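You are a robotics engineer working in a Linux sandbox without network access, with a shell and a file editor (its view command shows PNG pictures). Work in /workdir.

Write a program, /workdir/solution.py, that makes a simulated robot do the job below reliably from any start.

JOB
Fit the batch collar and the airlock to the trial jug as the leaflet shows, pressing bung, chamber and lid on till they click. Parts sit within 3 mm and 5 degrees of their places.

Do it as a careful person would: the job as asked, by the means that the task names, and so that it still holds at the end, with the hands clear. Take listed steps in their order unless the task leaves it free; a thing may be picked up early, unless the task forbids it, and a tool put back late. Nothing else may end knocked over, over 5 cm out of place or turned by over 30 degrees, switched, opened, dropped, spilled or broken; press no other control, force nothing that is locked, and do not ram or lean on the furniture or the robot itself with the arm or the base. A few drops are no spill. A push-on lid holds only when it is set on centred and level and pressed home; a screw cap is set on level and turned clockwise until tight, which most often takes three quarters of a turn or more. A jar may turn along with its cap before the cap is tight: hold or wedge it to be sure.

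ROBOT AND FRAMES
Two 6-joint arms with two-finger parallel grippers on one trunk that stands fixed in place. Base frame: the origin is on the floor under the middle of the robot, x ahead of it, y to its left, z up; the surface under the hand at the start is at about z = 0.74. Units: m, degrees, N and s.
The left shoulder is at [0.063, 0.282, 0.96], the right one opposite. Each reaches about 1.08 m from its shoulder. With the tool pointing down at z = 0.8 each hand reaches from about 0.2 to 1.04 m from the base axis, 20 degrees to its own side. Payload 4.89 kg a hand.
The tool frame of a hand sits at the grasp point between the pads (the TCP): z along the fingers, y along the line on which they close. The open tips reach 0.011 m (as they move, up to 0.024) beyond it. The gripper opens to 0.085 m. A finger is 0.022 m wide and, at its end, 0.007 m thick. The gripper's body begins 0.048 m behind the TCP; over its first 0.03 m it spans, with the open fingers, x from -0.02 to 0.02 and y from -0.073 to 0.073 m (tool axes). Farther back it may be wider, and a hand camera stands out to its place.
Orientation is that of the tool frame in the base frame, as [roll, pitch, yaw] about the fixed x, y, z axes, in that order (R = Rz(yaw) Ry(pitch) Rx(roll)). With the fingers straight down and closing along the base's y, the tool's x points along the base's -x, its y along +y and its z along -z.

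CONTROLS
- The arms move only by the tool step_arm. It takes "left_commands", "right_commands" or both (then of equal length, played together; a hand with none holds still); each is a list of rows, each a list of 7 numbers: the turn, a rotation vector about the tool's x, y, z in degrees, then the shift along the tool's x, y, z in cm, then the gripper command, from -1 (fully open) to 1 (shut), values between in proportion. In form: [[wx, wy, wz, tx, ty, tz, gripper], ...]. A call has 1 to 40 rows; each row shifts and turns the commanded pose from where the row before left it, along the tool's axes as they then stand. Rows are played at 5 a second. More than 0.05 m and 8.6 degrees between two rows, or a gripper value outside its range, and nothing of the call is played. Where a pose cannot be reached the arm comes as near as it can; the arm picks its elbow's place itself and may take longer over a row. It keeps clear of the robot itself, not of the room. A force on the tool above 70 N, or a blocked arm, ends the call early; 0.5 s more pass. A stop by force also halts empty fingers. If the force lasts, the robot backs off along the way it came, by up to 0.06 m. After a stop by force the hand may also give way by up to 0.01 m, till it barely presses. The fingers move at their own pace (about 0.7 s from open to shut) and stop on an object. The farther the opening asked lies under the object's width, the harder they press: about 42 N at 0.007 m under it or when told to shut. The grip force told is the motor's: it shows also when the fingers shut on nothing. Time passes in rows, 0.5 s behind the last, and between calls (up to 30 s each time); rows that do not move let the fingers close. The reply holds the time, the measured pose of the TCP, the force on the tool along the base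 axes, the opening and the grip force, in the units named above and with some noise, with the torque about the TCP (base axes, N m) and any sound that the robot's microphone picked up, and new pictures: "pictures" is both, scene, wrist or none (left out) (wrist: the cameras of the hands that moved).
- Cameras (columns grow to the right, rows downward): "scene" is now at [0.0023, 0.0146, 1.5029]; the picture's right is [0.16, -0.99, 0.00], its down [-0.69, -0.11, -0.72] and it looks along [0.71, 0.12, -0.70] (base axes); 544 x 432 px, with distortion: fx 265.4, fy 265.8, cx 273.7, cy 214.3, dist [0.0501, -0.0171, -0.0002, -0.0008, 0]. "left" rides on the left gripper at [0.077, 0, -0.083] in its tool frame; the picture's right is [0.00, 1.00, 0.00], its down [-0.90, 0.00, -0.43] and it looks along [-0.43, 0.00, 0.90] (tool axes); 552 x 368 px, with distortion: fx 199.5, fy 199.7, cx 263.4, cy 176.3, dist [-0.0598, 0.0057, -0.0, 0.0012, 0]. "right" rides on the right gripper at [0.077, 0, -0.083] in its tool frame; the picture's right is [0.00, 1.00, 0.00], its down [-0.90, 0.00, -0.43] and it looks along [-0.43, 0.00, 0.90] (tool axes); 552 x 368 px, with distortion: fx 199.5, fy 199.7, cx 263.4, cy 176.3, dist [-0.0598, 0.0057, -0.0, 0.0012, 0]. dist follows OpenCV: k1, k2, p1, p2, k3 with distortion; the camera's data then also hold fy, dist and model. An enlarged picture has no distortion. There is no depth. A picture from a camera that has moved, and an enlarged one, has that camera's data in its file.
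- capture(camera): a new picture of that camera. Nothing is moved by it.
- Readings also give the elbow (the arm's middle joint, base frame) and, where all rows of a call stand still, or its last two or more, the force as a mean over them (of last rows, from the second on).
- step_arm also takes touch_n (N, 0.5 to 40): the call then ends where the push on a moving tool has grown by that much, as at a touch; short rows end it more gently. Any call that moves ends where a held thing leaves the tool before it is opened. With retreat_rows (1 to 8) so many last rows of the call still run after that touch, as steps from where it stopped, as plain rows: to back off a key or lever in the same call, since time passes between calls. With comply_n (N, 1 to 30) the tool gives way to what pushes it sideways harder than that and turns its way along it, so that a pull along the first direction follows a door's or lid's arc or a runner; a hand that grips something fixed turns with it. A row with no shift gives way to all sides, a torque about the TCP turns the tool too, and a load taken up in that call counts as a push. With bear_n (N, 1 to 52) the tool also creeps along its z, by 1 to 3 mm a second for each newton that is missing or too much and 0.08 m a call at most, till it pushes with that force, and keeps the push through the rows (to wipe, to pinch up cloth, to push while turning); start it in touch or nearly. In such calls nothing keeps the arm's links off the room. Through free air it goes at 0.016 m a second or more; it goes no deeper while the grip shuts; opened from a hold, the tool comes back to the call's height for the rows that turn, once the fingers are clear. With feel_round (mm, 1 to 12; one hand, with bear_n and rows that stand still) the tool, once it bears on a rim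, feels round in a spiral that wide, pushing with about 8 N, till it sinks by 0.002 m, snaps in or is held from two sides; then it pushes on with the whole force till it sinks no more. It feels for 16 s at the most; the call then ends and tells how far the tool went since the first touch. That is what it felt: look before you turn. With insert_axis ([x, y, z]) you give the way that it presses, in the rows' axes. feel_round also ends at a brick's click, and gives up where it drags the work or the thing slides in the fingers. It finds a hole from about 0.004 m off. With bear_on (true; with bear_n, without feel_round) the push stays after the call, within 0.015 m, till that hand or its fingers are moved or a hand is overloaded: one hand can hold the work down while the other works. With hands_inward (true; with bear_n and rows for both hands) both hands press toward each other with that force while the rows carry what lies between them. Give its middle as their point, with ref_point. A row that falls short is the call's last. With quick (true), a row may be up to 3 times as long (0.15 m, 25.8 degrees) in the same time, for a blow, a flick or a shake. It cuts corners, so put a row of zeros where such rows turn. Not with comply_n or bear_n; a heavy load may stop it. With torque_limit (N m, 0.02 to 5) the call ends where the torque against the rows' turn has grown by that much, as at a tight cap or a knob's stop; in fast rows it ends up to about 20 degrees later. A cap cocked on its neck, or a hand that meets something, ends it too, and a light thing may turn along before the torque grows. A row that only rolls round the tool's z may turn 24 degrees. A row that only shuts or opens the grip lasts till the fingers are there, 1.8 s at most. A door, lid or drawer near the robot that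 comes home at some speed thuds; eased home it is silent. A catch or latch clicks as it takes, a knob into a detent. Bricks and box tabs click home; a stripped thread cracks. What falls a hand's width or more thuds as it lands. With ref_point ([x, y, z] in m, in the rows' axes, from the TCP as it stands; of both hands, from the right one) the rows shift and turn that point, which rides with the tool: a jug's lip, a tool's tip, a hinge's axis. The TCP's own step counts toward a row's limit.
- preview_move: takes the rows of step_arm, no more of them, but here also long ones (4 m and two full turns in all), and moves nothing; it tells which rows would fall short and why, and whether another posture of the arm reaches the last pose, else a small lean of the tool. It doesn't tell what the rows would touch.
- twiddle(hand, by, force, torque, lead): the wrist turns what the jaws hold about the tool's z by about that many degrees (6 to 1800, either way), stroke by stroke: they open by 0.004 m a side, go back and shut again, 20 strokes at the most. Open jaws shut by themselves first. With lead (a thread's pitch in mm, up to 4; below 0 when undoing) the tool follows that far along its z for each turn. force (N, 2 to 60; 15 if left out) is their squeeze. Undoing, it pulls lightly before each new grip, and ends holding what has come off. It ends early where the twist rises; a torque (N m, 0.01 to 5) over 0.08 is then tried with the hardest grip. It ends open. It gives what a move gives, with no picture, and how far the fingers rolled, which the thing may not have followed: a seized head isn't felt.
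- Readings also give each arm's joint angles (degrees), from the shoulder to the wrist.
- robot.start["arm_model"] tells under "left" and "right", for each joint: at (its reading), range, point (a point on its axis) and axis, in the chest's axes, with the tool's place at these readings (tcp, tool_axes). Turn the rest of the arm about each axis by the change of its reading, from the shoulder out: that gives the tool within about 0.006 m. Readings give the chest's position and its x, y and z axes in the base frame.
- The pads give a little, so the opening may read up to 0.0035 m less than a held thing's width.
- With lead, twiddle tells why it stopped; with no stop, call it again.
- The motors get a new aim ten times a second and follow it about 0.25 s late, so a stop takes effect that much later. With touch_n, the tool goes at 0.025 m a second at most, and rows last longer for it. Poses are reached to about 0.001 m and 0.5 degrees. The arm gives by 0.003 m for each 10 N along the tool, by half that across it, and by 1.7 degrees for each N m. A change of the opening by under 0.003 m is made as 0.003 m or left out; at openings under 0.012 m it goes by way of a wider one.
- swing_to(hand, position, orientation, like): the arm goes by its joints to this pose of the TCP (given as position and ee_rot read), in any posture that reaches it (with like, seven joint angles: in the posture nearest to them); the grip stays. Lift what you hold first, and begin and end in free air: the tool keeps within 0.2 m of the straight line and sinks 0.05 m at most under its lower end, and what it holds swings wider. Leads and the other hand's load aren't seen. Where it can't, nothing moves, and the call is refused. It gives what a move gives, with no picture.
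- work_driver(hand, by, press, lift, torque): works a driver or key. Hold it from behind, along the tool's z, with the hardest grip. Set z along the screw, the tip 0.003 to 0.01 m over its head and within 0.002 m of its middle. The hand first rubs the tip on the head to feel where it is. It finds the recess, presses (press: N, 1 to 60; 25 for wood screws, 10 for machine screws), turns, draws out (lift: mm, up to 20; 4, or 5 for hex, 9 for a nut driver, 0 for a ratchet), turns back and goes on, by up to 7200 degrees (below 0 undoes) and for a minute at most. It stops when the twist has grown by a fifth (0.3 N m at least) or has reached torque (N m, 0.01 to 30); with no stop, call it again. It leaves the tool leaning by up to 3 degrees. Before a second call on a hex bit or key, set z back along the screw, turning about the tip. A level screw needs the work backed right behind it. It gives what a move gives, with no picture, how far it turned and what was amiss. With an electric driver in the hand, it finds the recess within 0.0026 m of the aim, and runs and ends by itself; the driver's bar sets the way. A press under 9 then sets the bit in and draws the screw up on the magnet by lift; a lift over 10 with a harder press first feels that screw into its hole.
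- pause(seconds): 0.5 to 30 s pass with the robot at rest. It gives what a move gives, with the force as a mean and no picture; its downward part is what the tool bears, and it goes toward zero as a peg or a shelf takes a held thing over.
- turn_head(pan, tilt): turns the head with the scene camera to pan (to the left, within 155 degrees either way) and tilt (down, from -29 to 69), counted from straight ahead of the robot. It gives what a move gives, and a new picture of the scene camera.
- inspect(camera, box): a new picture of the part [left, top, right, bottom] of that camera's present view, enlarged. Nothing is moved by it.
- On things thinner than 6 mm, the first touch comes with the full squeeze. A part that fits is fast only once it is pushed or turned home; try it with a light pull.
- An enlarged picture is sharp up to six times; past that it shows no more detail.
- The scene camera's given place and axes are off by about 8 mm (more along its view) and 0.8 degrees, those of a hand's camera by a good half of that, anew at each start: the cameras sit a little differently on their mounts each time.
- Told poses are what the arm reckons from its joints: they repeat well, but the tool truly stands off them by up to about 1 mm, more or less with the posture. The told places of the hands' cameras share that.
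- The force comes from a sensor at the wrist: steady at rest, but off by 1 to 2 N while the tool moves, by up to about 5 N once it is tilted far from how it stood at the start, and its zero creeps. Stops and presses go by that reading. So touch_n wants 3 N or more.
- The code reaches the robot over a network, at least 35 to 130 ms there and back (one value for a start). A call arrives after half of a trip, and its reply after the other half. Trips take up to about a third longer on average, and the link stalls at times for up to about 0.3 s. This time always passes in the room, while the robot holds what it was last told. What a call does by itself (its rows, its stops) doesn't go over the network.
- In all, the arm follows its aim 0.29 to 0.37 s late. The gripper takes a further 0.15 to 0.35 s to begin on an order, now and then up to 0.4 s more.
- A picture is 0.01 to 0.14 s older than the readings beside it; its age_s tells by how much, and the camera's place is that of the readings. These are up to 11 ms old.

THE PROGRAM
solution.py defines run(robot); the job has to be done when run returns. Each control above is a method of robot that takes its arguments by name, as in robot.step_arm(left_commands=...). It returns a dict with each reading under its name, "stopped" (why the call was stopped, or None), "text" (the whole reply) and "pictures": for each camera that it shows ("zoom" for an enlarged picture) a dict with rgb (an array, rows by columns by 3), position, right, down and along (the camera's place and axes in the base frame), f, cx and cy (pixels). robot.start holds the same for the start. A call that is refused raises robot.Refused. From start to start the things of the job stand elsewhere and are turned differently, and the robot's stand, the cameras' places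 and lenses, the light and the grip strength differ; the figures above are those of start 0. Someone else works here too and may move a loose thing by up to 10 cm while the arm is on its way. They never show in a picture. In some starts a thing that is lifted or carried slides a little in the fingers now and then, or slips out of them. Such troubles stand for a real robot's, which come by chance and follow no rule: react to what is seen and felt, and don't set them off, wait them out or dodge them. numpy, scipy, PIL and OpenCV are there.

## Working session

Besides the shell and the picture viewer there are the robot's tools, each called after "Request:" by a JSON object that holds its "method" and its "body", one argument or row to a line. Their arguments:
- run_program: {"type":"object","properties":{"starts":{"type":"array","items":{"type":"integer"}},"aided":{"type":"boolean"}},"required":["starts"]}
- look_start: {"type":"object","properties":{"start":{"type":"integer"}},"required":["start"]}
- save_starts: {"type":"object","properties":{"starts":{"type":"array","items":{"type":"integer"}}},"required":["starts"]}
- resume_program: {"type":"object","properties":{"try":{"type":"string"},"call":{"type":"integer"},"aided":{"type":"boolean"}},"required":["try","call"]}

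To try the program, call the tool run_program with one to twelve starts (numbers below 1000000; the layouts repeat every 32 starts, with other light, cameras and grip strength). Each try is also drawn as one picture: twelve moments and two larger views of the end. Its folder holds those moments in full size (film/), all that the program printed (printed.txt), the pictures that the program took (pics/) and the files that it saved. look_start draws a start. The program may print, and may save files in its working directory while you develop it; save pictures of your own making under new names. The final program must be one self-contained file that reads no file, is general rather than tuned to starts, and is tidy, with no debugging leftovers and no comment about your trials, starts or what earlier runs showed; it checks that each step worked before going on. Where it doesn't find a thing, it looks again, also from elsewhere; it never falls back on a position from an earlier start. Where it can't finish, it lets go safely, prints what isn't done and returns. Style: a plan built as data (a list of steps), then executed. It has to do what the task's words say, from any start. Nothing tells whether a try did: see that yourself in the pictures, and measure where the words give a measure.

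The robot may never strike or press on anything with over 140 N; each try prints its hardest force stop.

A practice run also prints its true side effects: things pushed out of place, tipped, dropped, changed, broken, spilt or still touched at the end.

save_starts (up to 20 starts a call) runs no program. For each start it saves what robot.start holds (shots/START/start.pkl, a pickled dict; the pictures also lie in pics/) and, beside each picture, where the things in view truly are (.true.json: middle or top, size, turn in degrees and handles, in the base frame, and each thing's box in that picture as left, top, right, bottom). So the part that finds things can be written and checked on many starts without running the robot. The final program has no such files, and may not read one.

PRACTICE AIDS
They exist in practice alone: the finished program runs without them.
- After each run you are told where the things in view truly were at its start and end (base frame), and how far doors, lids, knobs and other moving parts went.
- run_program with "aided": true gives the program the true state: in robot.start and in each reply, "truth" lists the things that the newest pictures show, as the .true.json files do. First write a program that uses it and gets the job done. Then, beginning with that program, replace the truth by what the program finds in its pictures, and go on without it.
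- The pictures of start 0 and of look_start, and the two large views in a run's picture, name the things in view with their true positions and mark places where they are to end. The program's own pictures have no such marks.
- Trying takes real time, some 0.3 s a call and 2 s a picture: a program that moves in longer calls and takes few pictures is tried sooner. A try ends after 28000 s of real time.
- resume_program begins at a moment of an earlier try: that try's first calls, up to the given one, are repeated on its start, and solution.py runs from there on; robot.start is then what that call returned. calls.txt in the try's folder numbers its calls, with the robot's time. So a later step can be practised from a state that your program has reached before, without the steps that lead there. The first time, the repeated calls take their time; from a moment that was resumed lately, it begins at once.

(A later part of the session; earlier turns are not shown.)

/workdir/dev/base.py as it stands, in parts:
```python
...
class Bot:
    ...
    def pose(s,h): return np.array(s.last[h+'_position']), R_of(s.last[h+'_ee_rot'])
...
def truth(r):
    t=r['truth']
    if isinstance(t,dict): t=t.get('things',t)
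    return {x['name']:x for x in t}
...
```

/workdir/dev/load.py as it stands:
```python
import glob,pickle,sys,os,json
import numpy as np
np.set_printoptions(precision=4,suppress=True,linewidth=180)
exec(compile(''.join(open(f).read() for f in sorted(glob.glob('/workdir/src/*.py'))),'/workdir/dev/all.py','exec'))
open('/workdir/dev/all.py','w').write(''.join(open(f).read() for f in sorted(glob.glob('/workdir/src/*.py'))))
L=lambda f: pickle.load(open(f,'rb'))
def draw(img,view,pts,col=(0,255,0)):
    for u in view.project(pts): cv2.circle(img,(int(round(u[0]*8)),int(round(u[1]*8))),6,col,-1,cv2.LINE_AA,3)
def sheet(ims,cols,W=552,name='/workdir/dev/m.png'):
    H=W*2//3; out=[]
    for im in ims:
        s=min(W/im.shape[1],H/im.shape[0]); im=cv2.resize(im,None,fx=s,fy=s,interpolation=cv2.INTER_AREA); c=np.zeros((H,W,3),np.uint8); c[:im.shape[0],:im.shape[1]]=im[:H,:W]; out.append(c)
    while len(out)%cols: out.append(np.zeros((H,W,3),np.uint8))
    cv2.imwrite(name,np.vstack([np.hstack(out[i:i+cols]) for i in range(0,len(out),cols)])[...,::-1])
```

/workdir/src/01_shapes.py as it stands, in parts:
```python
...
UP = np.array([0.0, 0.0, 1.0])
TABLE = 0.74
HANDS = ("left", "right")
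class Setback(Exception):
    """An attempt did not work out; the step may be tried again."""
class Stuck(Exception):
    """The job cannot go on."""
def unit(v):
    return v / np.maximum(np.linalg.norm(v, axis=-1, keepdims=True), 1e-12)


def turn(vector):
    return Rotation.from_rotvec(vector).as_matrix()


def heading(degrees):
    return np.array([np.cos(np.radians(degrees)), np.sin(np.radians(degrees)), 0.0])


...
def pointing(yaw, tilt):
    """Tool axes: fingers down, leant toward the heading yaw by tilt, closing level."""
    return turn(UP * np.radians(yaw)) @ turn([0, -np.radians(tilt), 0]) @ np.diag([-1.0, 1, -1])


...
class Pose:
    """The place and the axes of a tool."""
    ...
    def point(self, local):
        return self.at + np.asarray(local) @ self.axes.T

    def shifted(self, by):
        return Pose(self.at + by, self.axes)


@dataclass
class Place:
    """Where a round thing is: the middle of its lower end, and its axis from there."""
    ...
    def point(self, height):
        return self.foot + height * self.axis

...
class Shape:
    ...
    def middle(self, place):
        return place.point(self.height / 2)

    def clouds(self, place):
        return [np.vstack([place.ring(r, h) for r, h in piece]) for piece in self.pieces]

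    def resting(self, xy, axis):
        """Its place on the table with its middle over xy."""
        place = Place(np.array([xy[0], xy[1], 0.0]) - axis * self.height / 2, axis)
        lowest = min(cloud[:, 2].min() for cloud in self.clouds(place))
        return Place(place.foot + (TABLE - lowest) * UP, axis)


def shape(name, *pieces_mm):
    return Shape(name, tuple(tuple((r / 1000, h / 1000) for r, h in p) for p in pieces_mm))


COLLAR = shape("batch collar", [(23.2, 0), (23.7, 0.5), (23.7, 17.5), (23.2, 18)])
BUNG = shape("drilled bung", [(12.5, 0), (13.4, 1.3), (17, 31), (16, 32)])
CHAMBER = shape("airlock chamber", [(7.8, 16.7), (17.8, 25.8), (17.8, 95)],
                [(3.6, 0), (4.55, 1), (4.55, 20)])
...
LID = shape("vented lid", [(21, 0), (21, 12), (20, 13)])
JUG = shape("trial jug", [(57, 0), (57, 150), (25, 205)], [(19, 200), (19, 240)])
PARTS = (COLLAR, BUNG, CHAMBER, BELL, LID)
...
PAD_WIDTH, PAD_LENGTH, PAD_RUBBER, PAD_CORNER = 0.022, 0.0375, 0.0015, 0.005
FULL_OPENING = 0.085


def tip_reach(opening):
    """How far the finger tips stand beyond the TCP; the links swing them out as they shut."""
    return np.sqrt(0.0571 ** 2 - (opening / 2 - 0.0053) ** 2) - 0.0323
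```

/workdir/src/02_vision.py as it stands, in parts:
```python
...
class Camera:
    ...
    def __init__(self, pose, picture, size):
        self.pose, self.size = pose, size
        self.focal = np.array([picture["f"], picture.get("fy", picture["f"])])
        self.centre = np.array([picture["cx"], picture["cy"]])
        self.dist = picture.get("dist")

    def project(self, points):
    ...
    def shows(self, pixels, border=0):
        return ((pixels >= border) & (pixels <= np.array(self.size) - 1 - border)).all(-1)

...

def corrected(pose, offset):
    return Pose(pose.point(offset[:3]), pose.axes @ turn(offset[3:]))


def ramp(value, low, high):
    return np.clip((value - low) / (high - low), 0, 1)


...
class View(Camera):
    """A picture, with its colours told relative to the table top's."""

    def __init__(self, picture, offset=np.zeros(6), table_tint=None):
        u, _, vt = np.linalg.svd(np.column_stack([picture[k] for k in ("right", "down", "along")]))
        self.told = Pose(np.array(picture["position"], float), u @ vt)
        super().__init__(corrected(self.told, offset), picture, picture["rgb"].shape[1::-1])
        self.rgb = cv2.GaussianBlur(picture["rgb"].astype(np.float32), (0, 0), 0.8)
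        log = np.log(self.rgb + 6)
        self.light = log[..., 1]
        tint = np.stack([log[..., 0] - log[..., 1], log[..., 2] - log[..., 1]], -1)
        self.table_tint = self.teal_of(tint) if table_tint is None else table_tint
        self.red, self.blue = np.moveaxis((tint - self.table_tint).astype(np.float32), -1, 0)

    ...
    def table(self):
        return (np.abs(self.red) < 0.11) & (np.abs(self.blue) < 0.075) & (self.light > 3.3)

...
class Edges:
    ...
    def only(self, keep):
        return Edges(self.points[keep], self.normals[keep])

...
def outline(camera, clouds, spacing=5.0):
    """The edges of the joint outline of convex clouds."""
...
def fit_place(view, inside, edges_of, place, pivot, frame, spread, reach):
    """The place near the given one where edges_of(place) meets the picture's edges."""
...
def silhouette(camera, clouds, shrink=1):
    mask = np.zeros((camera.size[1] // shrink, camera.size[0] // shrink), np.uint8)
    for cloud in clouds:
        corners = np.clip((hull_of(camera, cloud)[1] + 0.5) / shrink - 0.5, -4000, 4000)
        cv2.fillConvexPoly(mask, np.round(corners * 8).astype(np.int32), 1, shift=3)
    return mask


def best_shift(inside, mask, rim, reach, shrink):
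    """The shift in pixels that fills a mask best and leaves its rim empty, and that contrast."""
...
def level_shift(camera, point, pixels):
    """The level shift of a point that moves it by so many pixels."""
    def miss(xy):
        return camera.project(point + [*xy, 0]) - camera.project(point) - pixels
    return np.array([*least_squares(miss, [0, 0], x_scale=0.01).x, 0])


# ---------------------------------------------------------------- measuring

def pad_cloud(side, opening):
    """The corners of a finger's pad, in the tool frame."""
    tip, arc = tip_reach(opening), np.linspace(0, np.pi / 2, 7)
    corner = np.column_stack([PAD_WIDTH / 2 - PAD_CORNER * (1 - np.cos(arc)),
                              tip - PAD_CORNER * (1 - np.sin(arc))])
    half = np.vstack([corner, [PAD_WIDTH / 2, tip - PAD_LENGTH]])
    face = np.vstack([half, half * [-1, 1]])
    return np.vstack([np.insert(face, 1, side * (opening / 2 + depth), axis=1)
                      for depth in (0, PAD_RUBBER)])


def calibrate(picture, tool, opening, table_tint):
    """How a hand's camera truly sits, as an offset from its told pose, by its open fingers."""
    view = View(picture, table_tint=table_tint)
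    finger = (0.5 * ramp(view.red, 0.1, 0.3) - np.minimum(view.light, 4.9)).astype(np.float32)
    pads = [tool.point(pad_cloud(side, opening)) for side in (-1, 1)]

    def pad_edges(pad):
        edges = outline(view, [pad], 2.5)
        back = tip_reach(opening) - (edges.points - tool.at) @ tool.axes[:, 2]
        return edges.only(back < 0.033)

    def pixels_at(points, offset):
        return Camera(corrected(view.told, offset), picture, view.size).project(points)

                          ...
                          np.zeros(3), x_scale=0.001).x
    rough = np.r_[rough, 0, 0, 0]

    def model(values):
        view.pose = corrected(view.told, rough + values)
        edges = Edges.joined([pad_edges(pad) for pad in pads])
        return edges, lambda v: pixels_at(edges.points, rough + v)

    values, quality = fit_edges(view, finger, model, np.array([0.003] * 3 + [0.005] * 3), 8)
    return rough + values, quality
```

```bash
cd /workdir; python3 - <<'E'
s=open('src/02_vision.py').read()
s=s.replace('''    def __init__(self, picture, offset=np.zeros(6), table_tint=None):
        u, _, vt = np.linalg.svd(np.column_stack([picture[k] for k in ("right", "down", "along")]))
        self.told = Pose(np.array(picture["position"], float), u @ vt)
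        super().__init__(corrected(self.told, offset), picture, picture["rgb"].shape[1::-1])
''','''    def __init__(self, pose, picture, table_tint=None):
        super().__init__(pose, picture, picture["rgb"].shape[1::-1])
''')
s=s.replace('''def corrected(pose, offset):
    return Pose(pose.point(offset[:3]), pose.axes @ turn(offset[3:]))
''','''def corrected(pose, offset):
    return pose.carrying(Pose(offset[:3], turn(offset[3:])))
''')
s=s.replace('''def calibrate(picture, tool, opening, table_tint):
    """How a hand's camera truly sits, as an offset from its told pose, by its open fingers."""
    view = View(picture, table_tint=table_tint)
''','''def calibrate(picture, table_tint):
    """Where a hand's camera truly sits in the tool frame, by a picture of the open fingers."""
    view = View(CAMERA_MOUNT, picture, table_tint)
''')
s=s.replace("pads = [tool.point(pad_cloud(side, opening)) for side in (-1, 1)]","pads = [pad_cloud(side) for side in (-1, 1)]")
s=s.replace("""        back = tip_reach(opening) - (edges.points - tool.at) @ tool.axes[:, 2]
        return edges.only(back < 0.033)""","""        return edges.only(edges.points[:, 2] > pad[:, 2].min() + 0.004)""")
s=s.replace("view.told","CAMERA_MOUNT").replace("return rough + values, quality","return corrected(CAMERA_MOUNT, rough + values), quality")
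s=s.replace('''def pad_cloud(side, opening):
    """The corners of a finger's pad, in the tool frame."""
    tip, arc = tip_reach(opening),''','''def pad_cloud(side):
    """The corners of an open finger's rubber pad, in the tool frame."""
    tip, arc = tip_reach(FULL_OPENING),''').replace("side * (opening / 2 + depth)","side * (FULL_OPENING / 2 + depth)")
s=s.replace("np.array([0.003] * 3 + [0.005] * 3), 8)","np.array([0.003] * 3 + [0.008] * 3), 8)")
open('src/02_vision.py','w').write(s)
s=open('src/01_shapes.py').read()
s=s.replace('''        return Pose(self.at + by, self.axes)
''','''        return Pose(self.at + by, self.axes)

    def carrying(self, local):
        return Pose(self.point(local.at), self.axes @ local.axes)
''').replace("FULL_OPENING = 0.085\n","""FULL_OPENING = 0.0852
CAMERA_MOUNT = Pose(np.array([0.077, 0, -0.083]),
                    Rotation.from_euler("xyz", [-25.5, 0, 90], degrees=True).as_matrix())
""")
open('src/01_shapes.py','w').write(s)
E
cat > src/04_bench.py <<'E'


# ---------------------------------------------------------------- the bench

BENCH_LOW, BENCH_HIGH = np.array([0.15, -0.65, TABLE]), np.array([1.25, 0.9, TABLE + 0.34])
CELL = 0.01


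def lattice(low, high, step):
    axes = [np.arange(a, b + step / 2, step) for a, b in zip(low, high)]
    return np.stack(np.meshgrid(*axes, indexing="ij"), -1).astype(np.float32)


def read_at(view, image, points):
    """The values of an image where these points show; zero for points out of view."""
    pixels = view.project(points)
    seen = view.shows(pixels)
    columns, rows = np.round(pixels[seen]).astype(int).T
    values = np.zeros(seen.shape, np.float32)
    values[seen] = image[rows, columns]
    return values


def carve(views):
    """The table top's extent, and the cells over it that no view saw bare table through."""
    cells = lattice(BENCH_LOW, BENCH_HIGH, CELL)
    solid = np.ones(cells.shape[:3], bool)
    for view in views:
        bare = cv2.distanceTransform(view.table().astype(np.uint8), cv2.DIST_L2, 3)
        points = cells[solid]
        depth = (points - view.pose.at) @ view.pose.axes[:, 2]
        solid[solid] = read_at(view, bare, points) < 0.7 + 0.005 * view.focal[0] / np.maximum(depth, 0.02)
    patches, _ = ndimage.label(ndimage.binary_opening(~solid[..., 0], iterations=2))
    if not patches.any():
        raise Stuck("the table was not seen")
    largest = patches == np.bincount(patches[patches > 0]).argmax()
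    top = np.zeros(largest.shape, np.uint8)
    cv2.fillConvexPoly(top, cv2.convexHull(cv2.findNonZero(largest.astype(np.uint8))), 1)
    inner = ndimage.binary_erosion(top, iterations=2)
    solid[..., 0] &= inner
    for level in range(1, solid.shape[2]):
        solid[..., level] &= inner & ndimage.binary_dilation(solid[..., level - 1])
    return top > 0, solid


def sightings(views, thing, top):
    """Where on the table the views agree on a spot of that thing's colour and size, best first."""
    step = CELL / 2
    spots = lattice(BENCH_LOW[:2], BENCH_HIGH[:2], step)
    heights = (0.02, 0.07, 0.12) if thing is JUG else (min(thing.height / 2, thing.radius),)
    core = max(1, round(1.2 * thing.radius / step)) // 2 * 2 + 1
    votes = np.zeros(spots.shape[:2], np.float32)
    for view in views:
        likeness = view.likeness(thing)
        if thing is not JUG:
            likeness = likeness * small_patches(view, likeness, thing)
        votes += np.min([read_at(view, likeness, np.insert(spots, 2, TABLE + h, axis=2))
                         for h in heights], 0)
    votes = ndimage.uniform_filter(votes, 2 * core - 1 if thing is COLLAR else core)
    votes *= np.kron(top, np.ones((2, 2)))[:votes.shape[0], :votes.shape[1]]
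    found = []
    while len(found) < 4 and votes.max() > 0.25:
        best = spots[np.unravel_index(votes.argmax(), votes.shape)]
        found.append((np.array([*best, TABLE + heights[0]], float), float(votes.max())))
        votes[np.linalg.norm(spots - best, axis=-1) < 0.05] = 0
    return found


def small_patches(view, likeness, thing):
    """The patches of a colour that stand against the table and are about that thing's size."""
    count, labels, stats, _ = cv2.connectedComponentsWithStats((likeness > 0.4).astype(np.uint8))
    grown = cv2.dilate(labels.astype(np.uint16), np.ones((9, 9)))
    rim = (labels == 0) & (grown > 0)
    on_table = (np.bincount(grown[rim], view.table()[rim], count)
                / np.maximum(np.bincount(grown[rim], minlength=count), 1))
    area = (2 * thing.radius * max(thing.height, 2 * thing.radius)
            * (view.focal[0] / (view.pose.at[2] - TABLE)) ** 2)
    keep = (on_table > 0.15) & (stats[:, 4] > 0.1 * area) & (stats[:, 4] < 3 * area)
    keep[0] = False
    return cv2.dilate(keep[labels].astype(np.uint8), np.ones((3, 3)))
E
cat > dev/t_sur.py <<'E'
exec(open('/workdir/dev/load.py').read())
import time
def told(p):
    u,_,vt=np.linalg.svd(np.column_stack([p[k] for k in ('right','down','along')])); return Pose(p['position'],u@vt)
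def survey(D,ks=(0,1,2,3,4)):
    V=[]
    for h in HANDS:
        tint=View(CAMERA_MOUNT,L(f'{D}/s2_{h}.pkl')).table_tint
        m,q=calibrate(L(f'{D}/f0_{h}.pkl'),tint)
        for k in ks:
            p=L(f'{D}/s{k}_{h}.pkl'); t=told(p); R=t.axes@CAMERA_MOUNT.axes.T; tool=Pose(t.at-R@CAMERA_MOUNT.at,R)
            V.append(View(tool.carrying(m),p))
    return V
if __name__=='__main__':
  ims=[]
  for D in sorted(glob.glob('runs/007_*')):
    V=survey(D); t=time.time(); top,solid=carve(V); t1=time.time()-t
    T=L(D+'/truth.pkl'); out=''
    H=(solid*np.arange(1,solid.shape[2]+1)).max(2); im=cv2.applyColorMap((H*7).astype(np.uint8),cv2.COLORMAP_JET)[...,::-1].copy(); im[~top]=0; im[top&(H==0)]=60
    for th in (JUG,)+PARTS:
        f=sightings(V,th,top); c=T.get(th.name,{}).get('centre')
        out+=f" {th.name.split()[1][:4]} "+(f"{np.linalg.norm(f[0][0][:2]-c[:2])*1e3:.0f}mm " if c and f else '? ')+str([round(v,1) for _,v in f])
    print(D[-2:],f'{t1:.1f} {time.time()-t:.1f}s',out); ims.append(cv2.resize(im[::-1,::-1],None,fx=4,fy=4,interpolation=0))
  sheet(ims,3)
E
python3 dev/t_sur.py
```

```text
t0 0.5 1.0s  jug 7mm [3.2, 2.1, 1.9, 1.6] coll 5mm [4.9, 1.9, 1.5, 1.3] bung 4mm [8.4, 1.0, 0.7, 0.4] cham 34mm [10.0, 10.0, 8.7, 5.6] bell 2mm [10.0, 3.3, 3.0] lid 6mm [8.9, 1.7, 1.1, 1.0]
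11 0.4 0.9s  jug 11mm [3.6, 1.9, 1.7, 1.7] coll 1mm [4.5, 1.5, 1.0, 0.9] bung 2mm [5.9] cham 49mm [8.7, 7.8, 7.7, 7.3] bell 4mm [9.0, 6.0, 2.8, 1.0] lid 6mm [9.4, 1.8, 0.8, 0.7]
14 0.4 1.0s  jug 15mm [2.9, 1.8, 1.4, 1.4] coll 6mm [2.7, 1.1, 0.8, 0.8] bung 0mm [9.9, 1.0, 0.9] cham 36mm [10.0, 10.0, 9.1, 6.1] bell 9mm [7.3, 4.0, 2.7, 1.2] lid 8mm [10.0, 1.0, 0.7, 0.7]
t2 0.4 1.0s  jug ? [3.2, 2.1, 1.5, 1.4] coll 4mm [4.4, 2.5, 1.6, 1.2] bung 5mm [6.4, 0.9, 0.8, 0.7] cham 198mm [9.6, 8.8, 5.3, 4.7] bell 1mm [5.1, 5.0, 3.8, 2.2] lid 6mm [10.0, 0.6, 0.4]
t4 0.4 1.0s  jug 10mm [2.8, 1.8, 1.3, 1.2] coll 6mm [4.8, 2.5, 1.2, 1.1] bung 2mm [6.0, 1.0, 0.8, 0.7] cham 35mm [9.3, 9.2, 8.9, 5.4] bell 6mm [8.1, 5.0, 3.4, 2.4] lid ? [5.9, 1.0, 0.7, 0.5]
t6 0.4 0.9s  jug ? [3.1, 2.2, 1.6, 1.4] coll 4mm [5.2, 2.3, 1.2, 1.1] bung 6mm [5.5] cham 241mm [8.5, 7.0, 5.3, 4.3] bell 12mm [8.4, 5.0, 4.8, 1.5] lid 7mm [9.6, 1.3, 0.7, 0.3]
t7 0.4 0.9s  jug 5mm [3.4, 2.1, 2.1, 1.5] coll 3mm [4.6, 1.9, 1.1, 1.1] bung 2mm [9.0, 0.9, 0.8, 0.6] cham 22mm [9.9, 7.9, 6.6, 6.5] bell 6mm [8.2, 4.3, 3.1, 3.0] lid 6mm [7.0, 1.6, 0.6, 0.4]
t9 0.4 0.9s  jug ? [2.8, 1.8, 1.3, 1.2] coll 7mm [2.9, 2.1, 0.9, 0.8] bung ? [4.0, 1.0, 0.6, 0.4] cham 109mm [8.9, 7.4, 6.8, 4.8] bell 5mm [8.2, 4.0, 2.5, 1.5] lid 7mm [8.0, 1.0, 0.9, 0.8]
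```

View /workdir/dev/m.png

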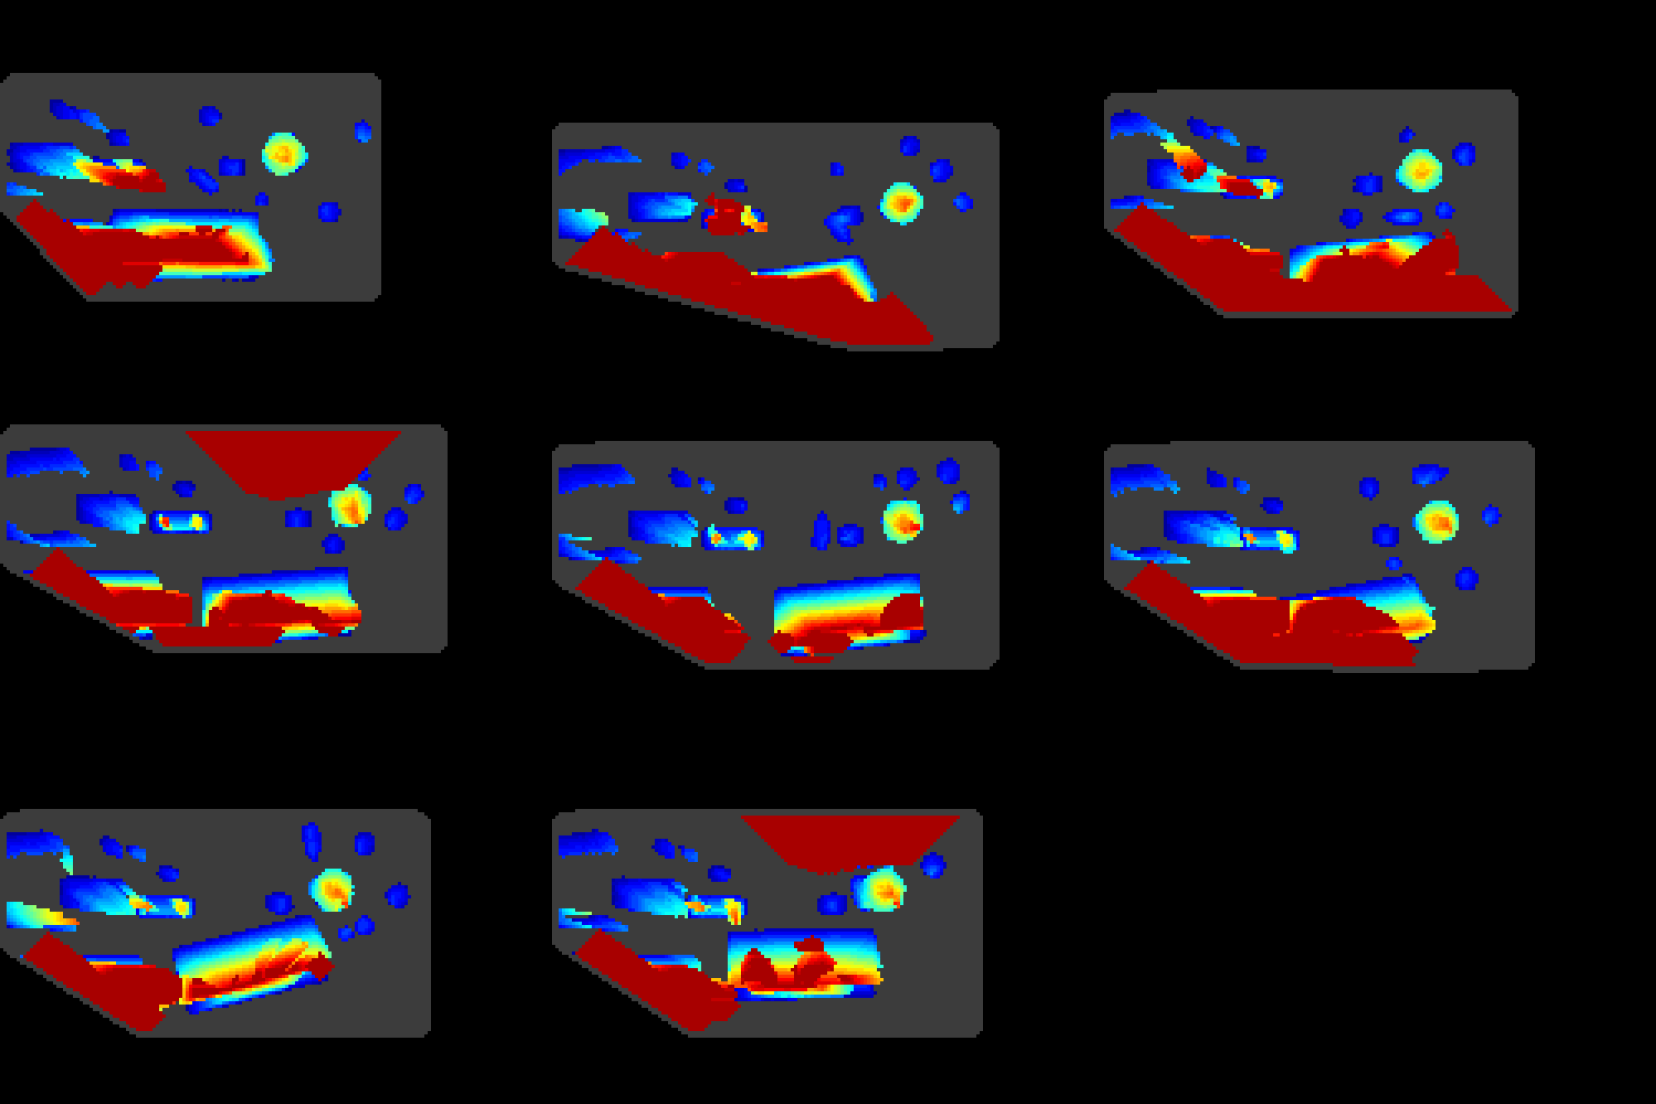

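```bash
cd /workdir
python3 - <<'E'
s=open('src/02_vision.py').read()
i=s.index('\n\n# ---------------------------------------------------------------- measuring')
open('src/02_vision.py','w').write(s[:i]); open('src/03_measure.py','w').write(s[i:]+'''

def filled(likeness):
    return np.maximum(likeness, ndimage.binary_fill_holes(likeness > 0.5)).astype(np.float32)


def resting_axes(part):
    """The ways a part may rest on the table: on its side, and on either end if it can."""
    rise = np.radians(-6.9 if part is BUNG else 0)
    lying = [np.cos(rise) * heading(yaw) - np.sin(rise) * UP for yaw in range(0, 360, 15)]
    return {CHAMBER: lying + [-UP], BUNG: [UP, -UP] + lying}.get(part, [UP] + lying[:12])


def locate(view, part, near, reach):
    """The place of a part that rests on the table within reach of a point, or None."""
    inside, scale = filled(view.likeness(part)), view.scale(near)
    shrink = int(np.clip(scale / 1200, 1, 4))

    def matched(place, span):
        mask = silhouette(view, part.clouds(place), shrink)
        shift, contrast = best_shift(inside, mask, 0.004 * scale, span * scale, shrink)
        return contrast, Place(place.foot + level_shift(view, part.middle(place), shift), place.axis)

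    rough = sorted((matched(part.resting(near, axis), reach) for axis in resting_axes(part)),
                   key=lambda match: -match[0])
    best, best_quality = None, 0.68
    for contrast, place in rough[:4]:
        if contrast < max(0.3, rough[0][0] - 0.15):
            break
        place = matched(place, 0.005)[1]
        swing = 8 if abs(place.axis[2]) < 0.5 else 0.1
        place, quality = fit_place(view, inside, lambda p: outline(view, part.clouds(p)), place,
                                   part.middle(place), np.eye(3),
                                   [0.004, 0.004, 0.0007, 0.3, 0.3, swing], 0.004)
        if quality > best_quality:
            best, best_quality = place, quality
    return best
''')
s=open('src/04_bench.py').read()
i=s.index('def carve(views)'); j=s.index('def small_patches')
s=s[:i]+'''def carve(views):
    """The table top's extent, and the cells over it that no view saw bare table through."""
    cells = lattice(BENCH_LOW, BENCH_HIGH, CELL)
    solid = np.ones(cells.shape[:3], bool)
    for view in views:
        bare = cv2.distanceTransform(view.table().astype(np.uint8), cv2.DIST_L2, 3)
        points = cells[solid]
        depth = np.maximum((points - view.pose.at) @ view.pose.axes[:, 2], 0.02)
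        solid[solid] = read_at(view, bare, points) < view.doubt + 0.004 * view.focal[0] / depth
    patches, _ = ndimage.label(ndimage.binary_opening(~solid[..., 0], iterations=2))
    if not patches.any():
        raise Stuck("the table was not seen")
    largest = patches == np.bincount(patches[patches > 0]).argmax()
    top = np.zeros(largest.shape, np.uint8)
    cv2.fillConvexPoly(top, cv2.convexHull(cv2.findNonZero(largest.astype(np.uint8))), 1)
    return top > 0, solid


def sightings(views, thing, top, jug=None):
    """Where on the table the views agree on a patch of a thing's colour and size, best first."""
    step = CELL / 2
    spots = lattice(BENCH_LOW[:2], BENCH_HIGH[:2], step)
    heights = (0.02, 0.07, 0.12) if thing is JUG else (min(thing.height / 2, thing.radius),)
    votes = np.zeros(spots.shape[:2], np.float32)
    for view in views:
        likeness = view.likeness(thing).astype(np.float32)
        if thing is JUG:
            likeness = cv2.morphologyEx(likeness, cv2.MORPH_CLOSE, np.ones((7, 7)))
        else:
            likeness = filled(likeness * small_patches(view, likeness, thing))
        votes += np.min([read_at(view, likeness, np.insert(spots, 2, TABLE + h, axis=2))
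                         for h in heights], 0) / len(views)
    offsets = lattice([-0.08, -0.08], [0.08, 0.08], step)
    half_length = 0.022 if thing is CHAMBER else 0
    contrast = np.zeros_like(votes)
    for yaw in range(0, 180, 15 if thing is CHAMBER else 180):
        way = heading(yaw)[:2]
        along = np.clip(offsets @ way, -half_length, half_length)
        beyond = np.linalg.norm(offsets - along[..., None] * way, axis=-1) - thing.radius
        core, rim = beyond < -0.002, (beyond > 0.005) & (beyond < 0.018)
        contrast = np.maximum(contrast, cv2.filter2D(votes, -1, core / core.sum() - rim / rim.sum()))
    contrast *= np.kron(top, np.ones((2, 2)))[:votes.shape[0], :votes.shape[1]]
    if jug is not None:
        gap = np.linalg.norm(spots - jug[:2], axis=-1)
        contrast *= (gap > JUG.radius) * (1 - 0.6 * ramp(gap, 0.35, 0.5))
    found = []
    while len(found) < 3 and contrast.max() > 0.07:
        best = spots[np.unravel_index(contrast.argmax(), contrast.shape)]
        found.append(np.array([*best, TABLE + heights[0]], float))
        contrast[np.linalg.norm(spots - best, axis=-1) < 0.05] = 0
    return found


'''+s[j:]+'''

def gap_to(thing, place, points):
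    """How far these points lie outside a round thing, taken as a stack of cylinders."""
    height = (points - place.foot) @ place.axis
    out = np.linalg.norm(points - place.foot - height[..., None] * place.axis, axis=-1)
    gaps = []
    for piece in thing.pieces:
        for (r0, h0), (r1, h1) in zip(piece, piece[1:]):
            if h1 - h0 > 0.002:
                side, end = out - max(r0, r1), np.maximum(h0 - height, height - h1)
                gaps.append(np.hypot(np.maximum(side, 0), np.maximum(end, 0))
                            + np.minimum(np.maximum(side, end), 0))
    return np.min(gaps, 0)


class Bench:
    """What is known of the table: its extent, the fixed clutter, and the job's things."""

    def __init__(self):
        self.places, self.leads = {}, {}
        self.top = self.solid = self.gaps = None

    def chart(self, views, wanted):
        """Take in a survey: the clutter, and leads to where each wanted thing is."""
        self.top, self.solid = carve(views)
        views = [view for view in views if view.doubt < 1]
        for thing in wanted:
            jug = None if thing is JUG else self.places[JUG].foot
            self.leads[thing] = sightings(views, thing, self.top, jug)
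            self.places.pop(thing, None)
            if self.leads[thing]:
                self.places[thing] = thing.resting(self.leads[thing][0], UP)
            elif thing is JUG:
                raise Setback("the jug was not seen")

    def settle(self):
        """Keep as clutter what stands on the table and is not one of the job's things."""
        floor = lattice(BENCH_LOW, [*BENCH_HIGH[:2], TABLE], CELL)[:, :, 0]
        footprint = self.solid[..., 0] & ndimage.binary_erosion(self.top, iterations=2)
        for thing, place in self.places.items():
            level = floor + (min(thing.middle(place)[2], TABLE + 0.05) - TABLE) * UP
            footprint &= gap_to(thing, place, level) > 0.02
        footprint = ndimage.binary_opening(footprint, np.ones((2, 2)))
        clutter = self.solid & ndimage.binary_dilation(footprint, iterations=2)[..., None]
        clutter[..., 0] &= footprint
        for level in range(1, clutter.shape[2]):
            clutter[..., level] &= ndimage.binary_dilation(clutter[..., level - 1])
        self.gaps = ndimage.distance_transform_edt(~clutter) * CELL - CELL / 4

    def gap(self, points, skip=()):
        """How far these points are from all that stands on the table."""
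        near = np.clip(points, BENCH_LOW, BENCH_HIGH)
        cells = np.moveaxis((near - BENCH_LOW) / CELL, -1, 0)
        gaps = np.hypot(ndimage.map_coordinates(self.gaps, cells, order=1, mode="nearest"),
                        np.linalg.norm(points - near, axis=-1))
        for thing, place in self.places.items():
            if thing not in skip:
                gaps = np.minimum(gaps, gap_to(thing, place, points))
        return gaps

    def free_spots(self, room, skip=()):
        """Points of the table top with so much room round them."""
        floor = lattice(BENCH_LOW, [*BENCH_HIGH[:2], TABLE], CELL)[:, :, 0]
        inner = ndimage.distance_transform_edt(np.pad(self.top, 1))[1:-1, 1:-1] * CELL > room
        spots = floor[::3, ::3][inner[::3, ::3]].astype(float)
        return spots[self.gap(spots + 0.01 * UP, skip) > room]
'''
s=s.replace("TABLE + 0.34])","TABLE + 0.27])")
open('src/04_bench.py','w').write(s)
s=open('src/02_vision.py').read()
s=s.replace('''    def __init__(self, pose, picture, table_tint=None):
        super().__init__(pose, picture, picture["rgb"].shape[1::-1])
''','''    def __init__(self, pose, picture, table_tint=None, doubt=0.7):
        super().__init__(pose, picture, picture["rgb"].shape[1::-1])
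        self.doubt = doubt
''').replace('''"""A picture, with its colours told relative to the table top's."""''','''"""A picture, its colours told relative to the table top's; its aim is off by doubt pixels."""''')
open('src/02_vision.py','w').write(s)
s=open('src/01_shapes.py').read()
s=s.replace("[(57, 0), (57, 150), (25, 205)], [(19, 200), (19, 240)]","[(57, 0), (57, 150), (48, 172), (37, 190), (25, 204), (25, 210)],\n            [(19, 210), (19, 240)]")
open('src/01_shapes.py','w').write(s)
E
cat > src/05_arm.py <<'E'


# ---------------------------------------------------------------- the arms

UPPER_ARM, FOREARM, WRIST_SIDE, WRIST_LINK, WRIST_TO_TCP = 0.425, 0.392, 0.134, 0.1, 0.242
JOINT_LOW = np.radians([-100, -60, 14, -60, 22, -171])
JOINT_HIGH = np.radians([100, 105, 152, 262, 158, 171])
JOINT_LEVERS = np.array([0.7, 0.7, 0.5, 0.3, 0.3, 0.2])


def inward(hand):
    return 1 if hand == "right" else -1


def shoulder(hand):
    return np.array([0.06, -0.42 * inward(hand), 0.96])


def dot(a, b):
    return (a * b).sum(-1)


def joints_for(hand, pose):
    """The joint angles, elbow up, for one pose or an array of poses; NaN out of reach."""
    sign, along, side = inward(hand), pose.axes[..., 2], pose.axes[..., 0]
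    wrist = pose.at - WRIST_TO_TCP * along - shoulder(hand)
    with np.errstate(invalid="ignore"):
        swing = (np.arctan2(wrist[..., 1], wrist[..., 0])
                 - sign * np.arcsin(WRIST_SIDE / np.linalg.norm(wrist[..., :2], axis=-1)))
        out = np.stack([np.cos(swing), np.sin(swing), 0 * swing], -1)
        normal = np.cross(UP, out)
        link = unit(np.cross(along, normal))
        far, high = dot(wrist - WRIST_LINK * link, out), (wrist - WRIST_LINK * link)[..., 2]
        elbow = np.arccos((far ** 2 + high ** 2 - UPPER_ARM ** 2 - FOREARM ** 2)
                          / (2 * UPPER_ARM * FOREARM))
        lean = np.arctan2(far, high) - np.arctan2(FOREARM * np.sin(elbow),
                                                  UPPER_ARM + FOREARM * np.cos(elbow))
        pitch = (lean + elbow + np.arctan2(link[..., 2], dot(link, out)) + 1.35) % (2 * np.pi) - 1.35
        roll = sign * np.arctan2(dot(np.cross(side, link), along), -dot(link, side))
        return np.stack([sign * swing, lean, elbow, pitch, np.arccos(sign * dot(along, normal)), roll], -1)


def within_limits(joints, margin=0.0):
    return ((joints > JOINT_LOW + margin) & (joints < JOINT_HIGH - margin)).all(-1)


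def forward(hand, joints):
    """The tool's pose at these joint angles, and the arm as balls: centres and radii."""
    sign = inward(hand)
    swing, lean, bend, pitch, yaw, roll = np.moveaxis(np.asarray(joints)[..., None], -2, 0)
    out = np.concatenate([np.cos(swing), sign * np.sin(swing), 0 * swing], -1)
    normal = np.cross(UP, out)
    inner = sign * normal
    elbow = shoulder(hand) + UPPER_ARM * (np.sin(lean) * out + np.cos(lean) * UP)
    forearm = FOREARM * (np.sin(lean + bend) * out + np.cos(lean + bend) * UP)
    link = np.cos(lean + bend - pitch) * out - np.sin(lean + bend - pitch) * UP
    knee = elbow + forearm + WRIST_SIDE * inner
    wrist = knee + WRIST_LINK * link
    along = np.cos(yaw) * inner - np.sin(yaw) * np.cross(link, normal)
    side = -np.cos(roll) * link - sign * np.sin(roll) * np.cross(along, link)
    pose = Pose(wrist + WRIST_TO_TCP * along, np.stack([side, np.cross(along, side), along], -1))
    balls = [(shoulder(hand) + k * (elbow - shoulder(hand)) + 0.138 * inner, 0.065) for k in (0.5, 0.75, 1)]
    balls += [(elbow + k * forearm + 0.007 * inner, 0.055 - 0.01 * k) for k in np.linspace(0, 1, 9)]
    balls += [(knee - k * inner, 0.045) for k in (0.045, 0.09, 0.145)]
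    balls += [(knee + k * link, 0.045) for k in (-0.018, 0.025, 0.065)]
    balls += [(wrist + k * along, 0.043) for k in (-0.018, 0.02, 0.06, 0.1, 0.135)]
    return pose, np.stack([centre for centre, _ in balls], -2), np.array([r for _, r in balls])


def hand_balls(opening):
    """The gripper and its camera as rows of x, y, z, radius in the tool frame; finger ends last."""
    tip, half = tip_reach(opening), opening / 2
    balls = [(0, 0, -0.083, 0.038), (0.077, 0, -0.093, 0.026), (0.045, 0, -0.105, 0.025)]
    for side in (-1, 1):
        balls += [(0, side * 0.028, -0.062, 0.024), (0, side * (half + 0.012), -0.045, 0.022),
                  (0, side * (half + 0.012), tip - 0.04, 0.017)]
    for side in (-1, 1):
        balls += [(x, side * (half + y), tip - back, radius) for x in (-0.005, 0.005)
                  for y, back, radius in ((0.007, 0.02, 0.008), (0.004, 0.005, 0.006))]
    return np.array(balls)


FINGER_ENDS = 8


@dataclass
class Space:
    """The room that one arm has: among the bench's things and beside the other arm."""
    hand: str
    bench: Bench
    other_joints: np.ndarray
    opening: float
    load: np.ndarray = field(default_factory=lambda: np.zeros((0, 4)))
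    skip: tuple = ()

    def balls(self, hand, joints, local):
        pose, centres, radii = forward(hand, joints)
        tool = pose.at[..., None, :] + local[:, :3] @ np.swapaxes(pose.axes, -1, -2)
        return np.concatenate([centres, tool], -2), np.concatenate([radii, local[:, 3]])

    def clearance(self, joints, low=False):
        """The least gap at each posture; low lets the finger ends and the load near the table."""
        joints = np.atleast_2d(joints)
        gaps = np.full(len(joints), -1.0)
        valid = within_limits(joints, -0.05)
        if not valid.any():
            return gaps
        centres, radii = self.balls(self.hand, joints[valid],
                                    np.vstack([hand_balls(self.opening), self.load]))
        above = centres[..., 2] - TABLE - radii
        if low:
            above[:, -FINGER_ENDS - len(self.load):] = 1
        others, sizes = self.balls(HANDS[self.hand == "left"], self.other_joints, hand_balls(FULL_OPENING))
        others, sizes = others[::2], sizes[::2]
        apart = np.sqrt(np.maximum(dot(centres, centres)[..., None] + dot(others, others)
                                   - 2 * centres @ others.T, 0))
        gaps[valid] = np.min([self.bench.gap(centres, self.skip) - radii, above,
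                              (apart - sizes).min(-1) - radii - 0.03], (0, 2))
        return gaps

    def raised(self, joints):
        """A posture, and others with the tool lifted and drawn back from it."""
        pose = forward(self.hand, joints)[0]
        back = unit((shoulder(self.hand) - pose.at) * [1, 1, 0])
        spots = np.array([pose.at + up * UP + draw * back for up in (0.04, 0.1, 0.2, 0.3, 0.4)
                          for draw in (0, 0.07, 0.2) if pose.at[2] + up < 1.28] or [pose.at])
        lifted = joints_for(self.hand, Pose(spots, np.broadcast_to(pose.axes, (len(spots), 3, 3))))
        lifted = lifted[within_limits(lifted) & (np.abs(lifted - joints) < 2).all(-1)]
        return [joints, *lifted]

    def route(self, start, goal):
        """The shortest chain of postures to the goal that keeps well clear, or None."""
        ends = np.array([start, goal])
        tips, room = forward(self.hand, ends)[0].at, self.clearance(ends)
        high = joints_for(self.hand, Pose(shoulder(self.hand) + [0.5, 0.15 * inward(self.hand), 0.27],
                                          pointing(0, 0)))
        high[5] = (start[5] + goal[5]) / 2
        chains = [[start, a, *over, b, goal] for a in self.raised(start) for b in self.raised(goal)
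                  for over in ([], [high])]
        chains.sort(key=lambda chain: sum(map(stride, chain, chain[1:])))
        spare = {}

        def clear(a, b, margin):
            key = a.tobytes() + b.tobytes()
            if key not in spare:
                joints = np.linspace(a, b, 2 + int(stride(a, b) / 0.02))
                away = np.linalg.norm(forward(self.hand, joints)[0].at[:, None] - tips, axis=-1)
                spare[key] = self.clearance(joints), (np.maximum(room - 0.004, 0.5 * room) + 0.2 * away).min(1)
            gaps, near_ends = spare[key]
            return (gaps > np.minimum(margin, near_ends) - 0.004).all()

        for margin in (0.04, 0.02, 0.008):
            for chain in chains:
                if all(clear(a, b, margin) for a, b in zip(chain, chain[1:])):
                    return [b for a, b in zip(chain, chain[1:]) if stride(a, b) > 0]
        return None


def stride(a, b):
    """About how far the arm travels between two postures."""
    return np.linalg.norm((b - a) * JOINT_LEVERS, axis=-1)
E
cat > dev/t_sur2.py <<'E'
__name__='x'; exec(open('/workdir/dev/t_sur.py').read())
q=np.radians([[23.4,45.4,48.4,108.6,88.2,-6.6],[-8.8,43.6,70.1,100.9,74.5,-130.6]])
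for h,j in zip(('right','left'),q):
    p=forward(h,j)[0]; print(p.at,np.degrees(joints_for(h,p)))
ims=[]
for D in sorted(glob.glob('runs/007_*')):
    V=survey(D)+[View(told(p),p,doubt=5) for p in (L(D+'/s0_scene.pkl'),L(D+'/s5_scene.pkl'))]
    b=Bench(); t=time.time(); b.chart(V,(JUG,)+PARTS); T=L(D+'/truth.pkl'); out=''
    for th in (JUG,)+PARTS:
        f=b.leads[th]; c=T.get(th.name,{}).get('centre')
        out+=f" {th.name.split()[1][:4]} "+(str([int(np.linalg.norm(x[:2]-c[:2])*1e3) for x in f]) if c else '?')
    c=T[CHAMBER.name]; b.places[CHAMBER]=CHAMBER.resting(c['centre'],-heading(c['yaw'])); b.settle()
    print(D[-2:],f'{time.time()-t:.1f}s',out)
    H=((b.gaps<0)*np.arange(1,b.gaps.shape[2]+1)).max(2); im=cv2.applyColorMap((H*9).astype(np.uint8),cv2.COLORMAP_JET)[...,::-1].copy(); im[~b.top]=0; im[b.top&(H==0)]=60
    ims.append(cv2.resize(im[::-1,::-1],None,fx=4,fy=4,interpolation=0))
sheet(ims,4,330)
for n,part in (('collar',COLLAR),('bung',BUNG),('lid',LID),('ch',CHAMBER)):
    h='right' if n in('collar','bung') else 'left'; D='runs/007_start0'; tint=View(CAMERA_MOUNT,L(f'{D}/s2_{h}.pkl')).table_tint; m,_=calibrate(L(f'{D}/f0_{h}.pkl'),tint); c=np.array(L(D+'/truth.pkl')[part.name]['centre']); out=''; t=time.time()
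    for i in range(7):
        p=L(f'runs/005_start0/{n}_{i}.pkl'); v=View(Pose(p['tcp'],p['R']).carrying(m),p,tint); pl=locate(v,part,c+[.006,-.005,0],.015)
        out+=' None' if pl is None else f" {np.round((part.middle(pl)-c)*1e3,1)}"+(f"{np.degrees(np.arctan2(-pl.axis[1],-pl.axis[0])):.0f}" if pl.axis[2]<.9 else '')
    print(n,f'{(time.time()-t)/7:.1f}s',out)
E
python3 dev/t_sur2.py
```

```text
[0.7859 0.0484 1.0241] [ 23.4  45.4  48.4 108.6  88.2  -6.6]
[0.7801 0.3304 0.8607] [  -8.8   43.6   70.1  100.9   74.5 -130.6]
t0 1.3s  jug [7, 57, 46] coll [1, 226, 164] bung [3] cham [8, 99, 41] bell [2, 730, 768] lid [3, 216]
11 1.2s  jug [5, 45, 55] coll [1] bung [4] cham [16, 53, 34] bell [1, 670, 604] lid [0]
14 1.2s  jug [0, 50] coll [3] bung [0] cham [16, 143, 34] bell [2, 816, 749] lid [5, 346]
t2 1.2s  jug ? coll [4, 106] bung [5, 130] cham [204, 18, 33] bell [3, 893, 827] lid [6]
t4 1.2s  jug [0, 50] coll [1] bung [2, 104] cham [85, 15, 35] bell [3, 796, 745] lid ?
t6 1.3s  jug ? coll [3, 162] bung [6] cham [230, 13, 38] bell [7, 663, 703] lid [5]
t7 1.2s  jug [0, 50, 50] coll [3, 232] bung [2, 117] cham [21, 203, 30] bell [2, 873, 863] lid [0]
t9 1.2s  jug ? coll [2, 208, 163] bung ? cham [91, 2, 416] bell [0, 661, 596] lid [2]
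collar 0.1s  [-1.6 -0.7  0.4] [-1.6 -0.6  0.7] [-0.9 -0.8  0.9] [-1.1 -0.8  0.5] [-1.4 -0.1  0.6] [-0.8 -0.6  0.7] [-1.7 -0.6  0.3]
bung 0.1s  [-1.1  0.1  0.8] [-0.9 -0.1  0.9] [-0.2  0.3  0.9] [-0.3  0.4  0.8] [-0.8  0.8  0.6] [-0.6  0.4  1. ] [-1.5  0.   0.6]
lid 0.0s  [-0.   0.4 -0.7] [-0.3  1.2 -0.8] [-0.9  0.4 -0.7] [-0.5  0.1 -0.8] [-0.1  0.1 -0.7] [-0.8  0.  -0.7] [ 0.1  0.1 -0.6]
ch 0.1s  [ 0.5  0.  -0.6]53 [ 0.5  0.5 -0.6]53 [-0.1  0.3 -0.8]53 [ 0.1  0.3 -0.8]53 [ 0.7 -0.2 -0.9]53 [-0.2 -0.  -0.6]53 [ 0.8 -0.3 -0.6]53
```

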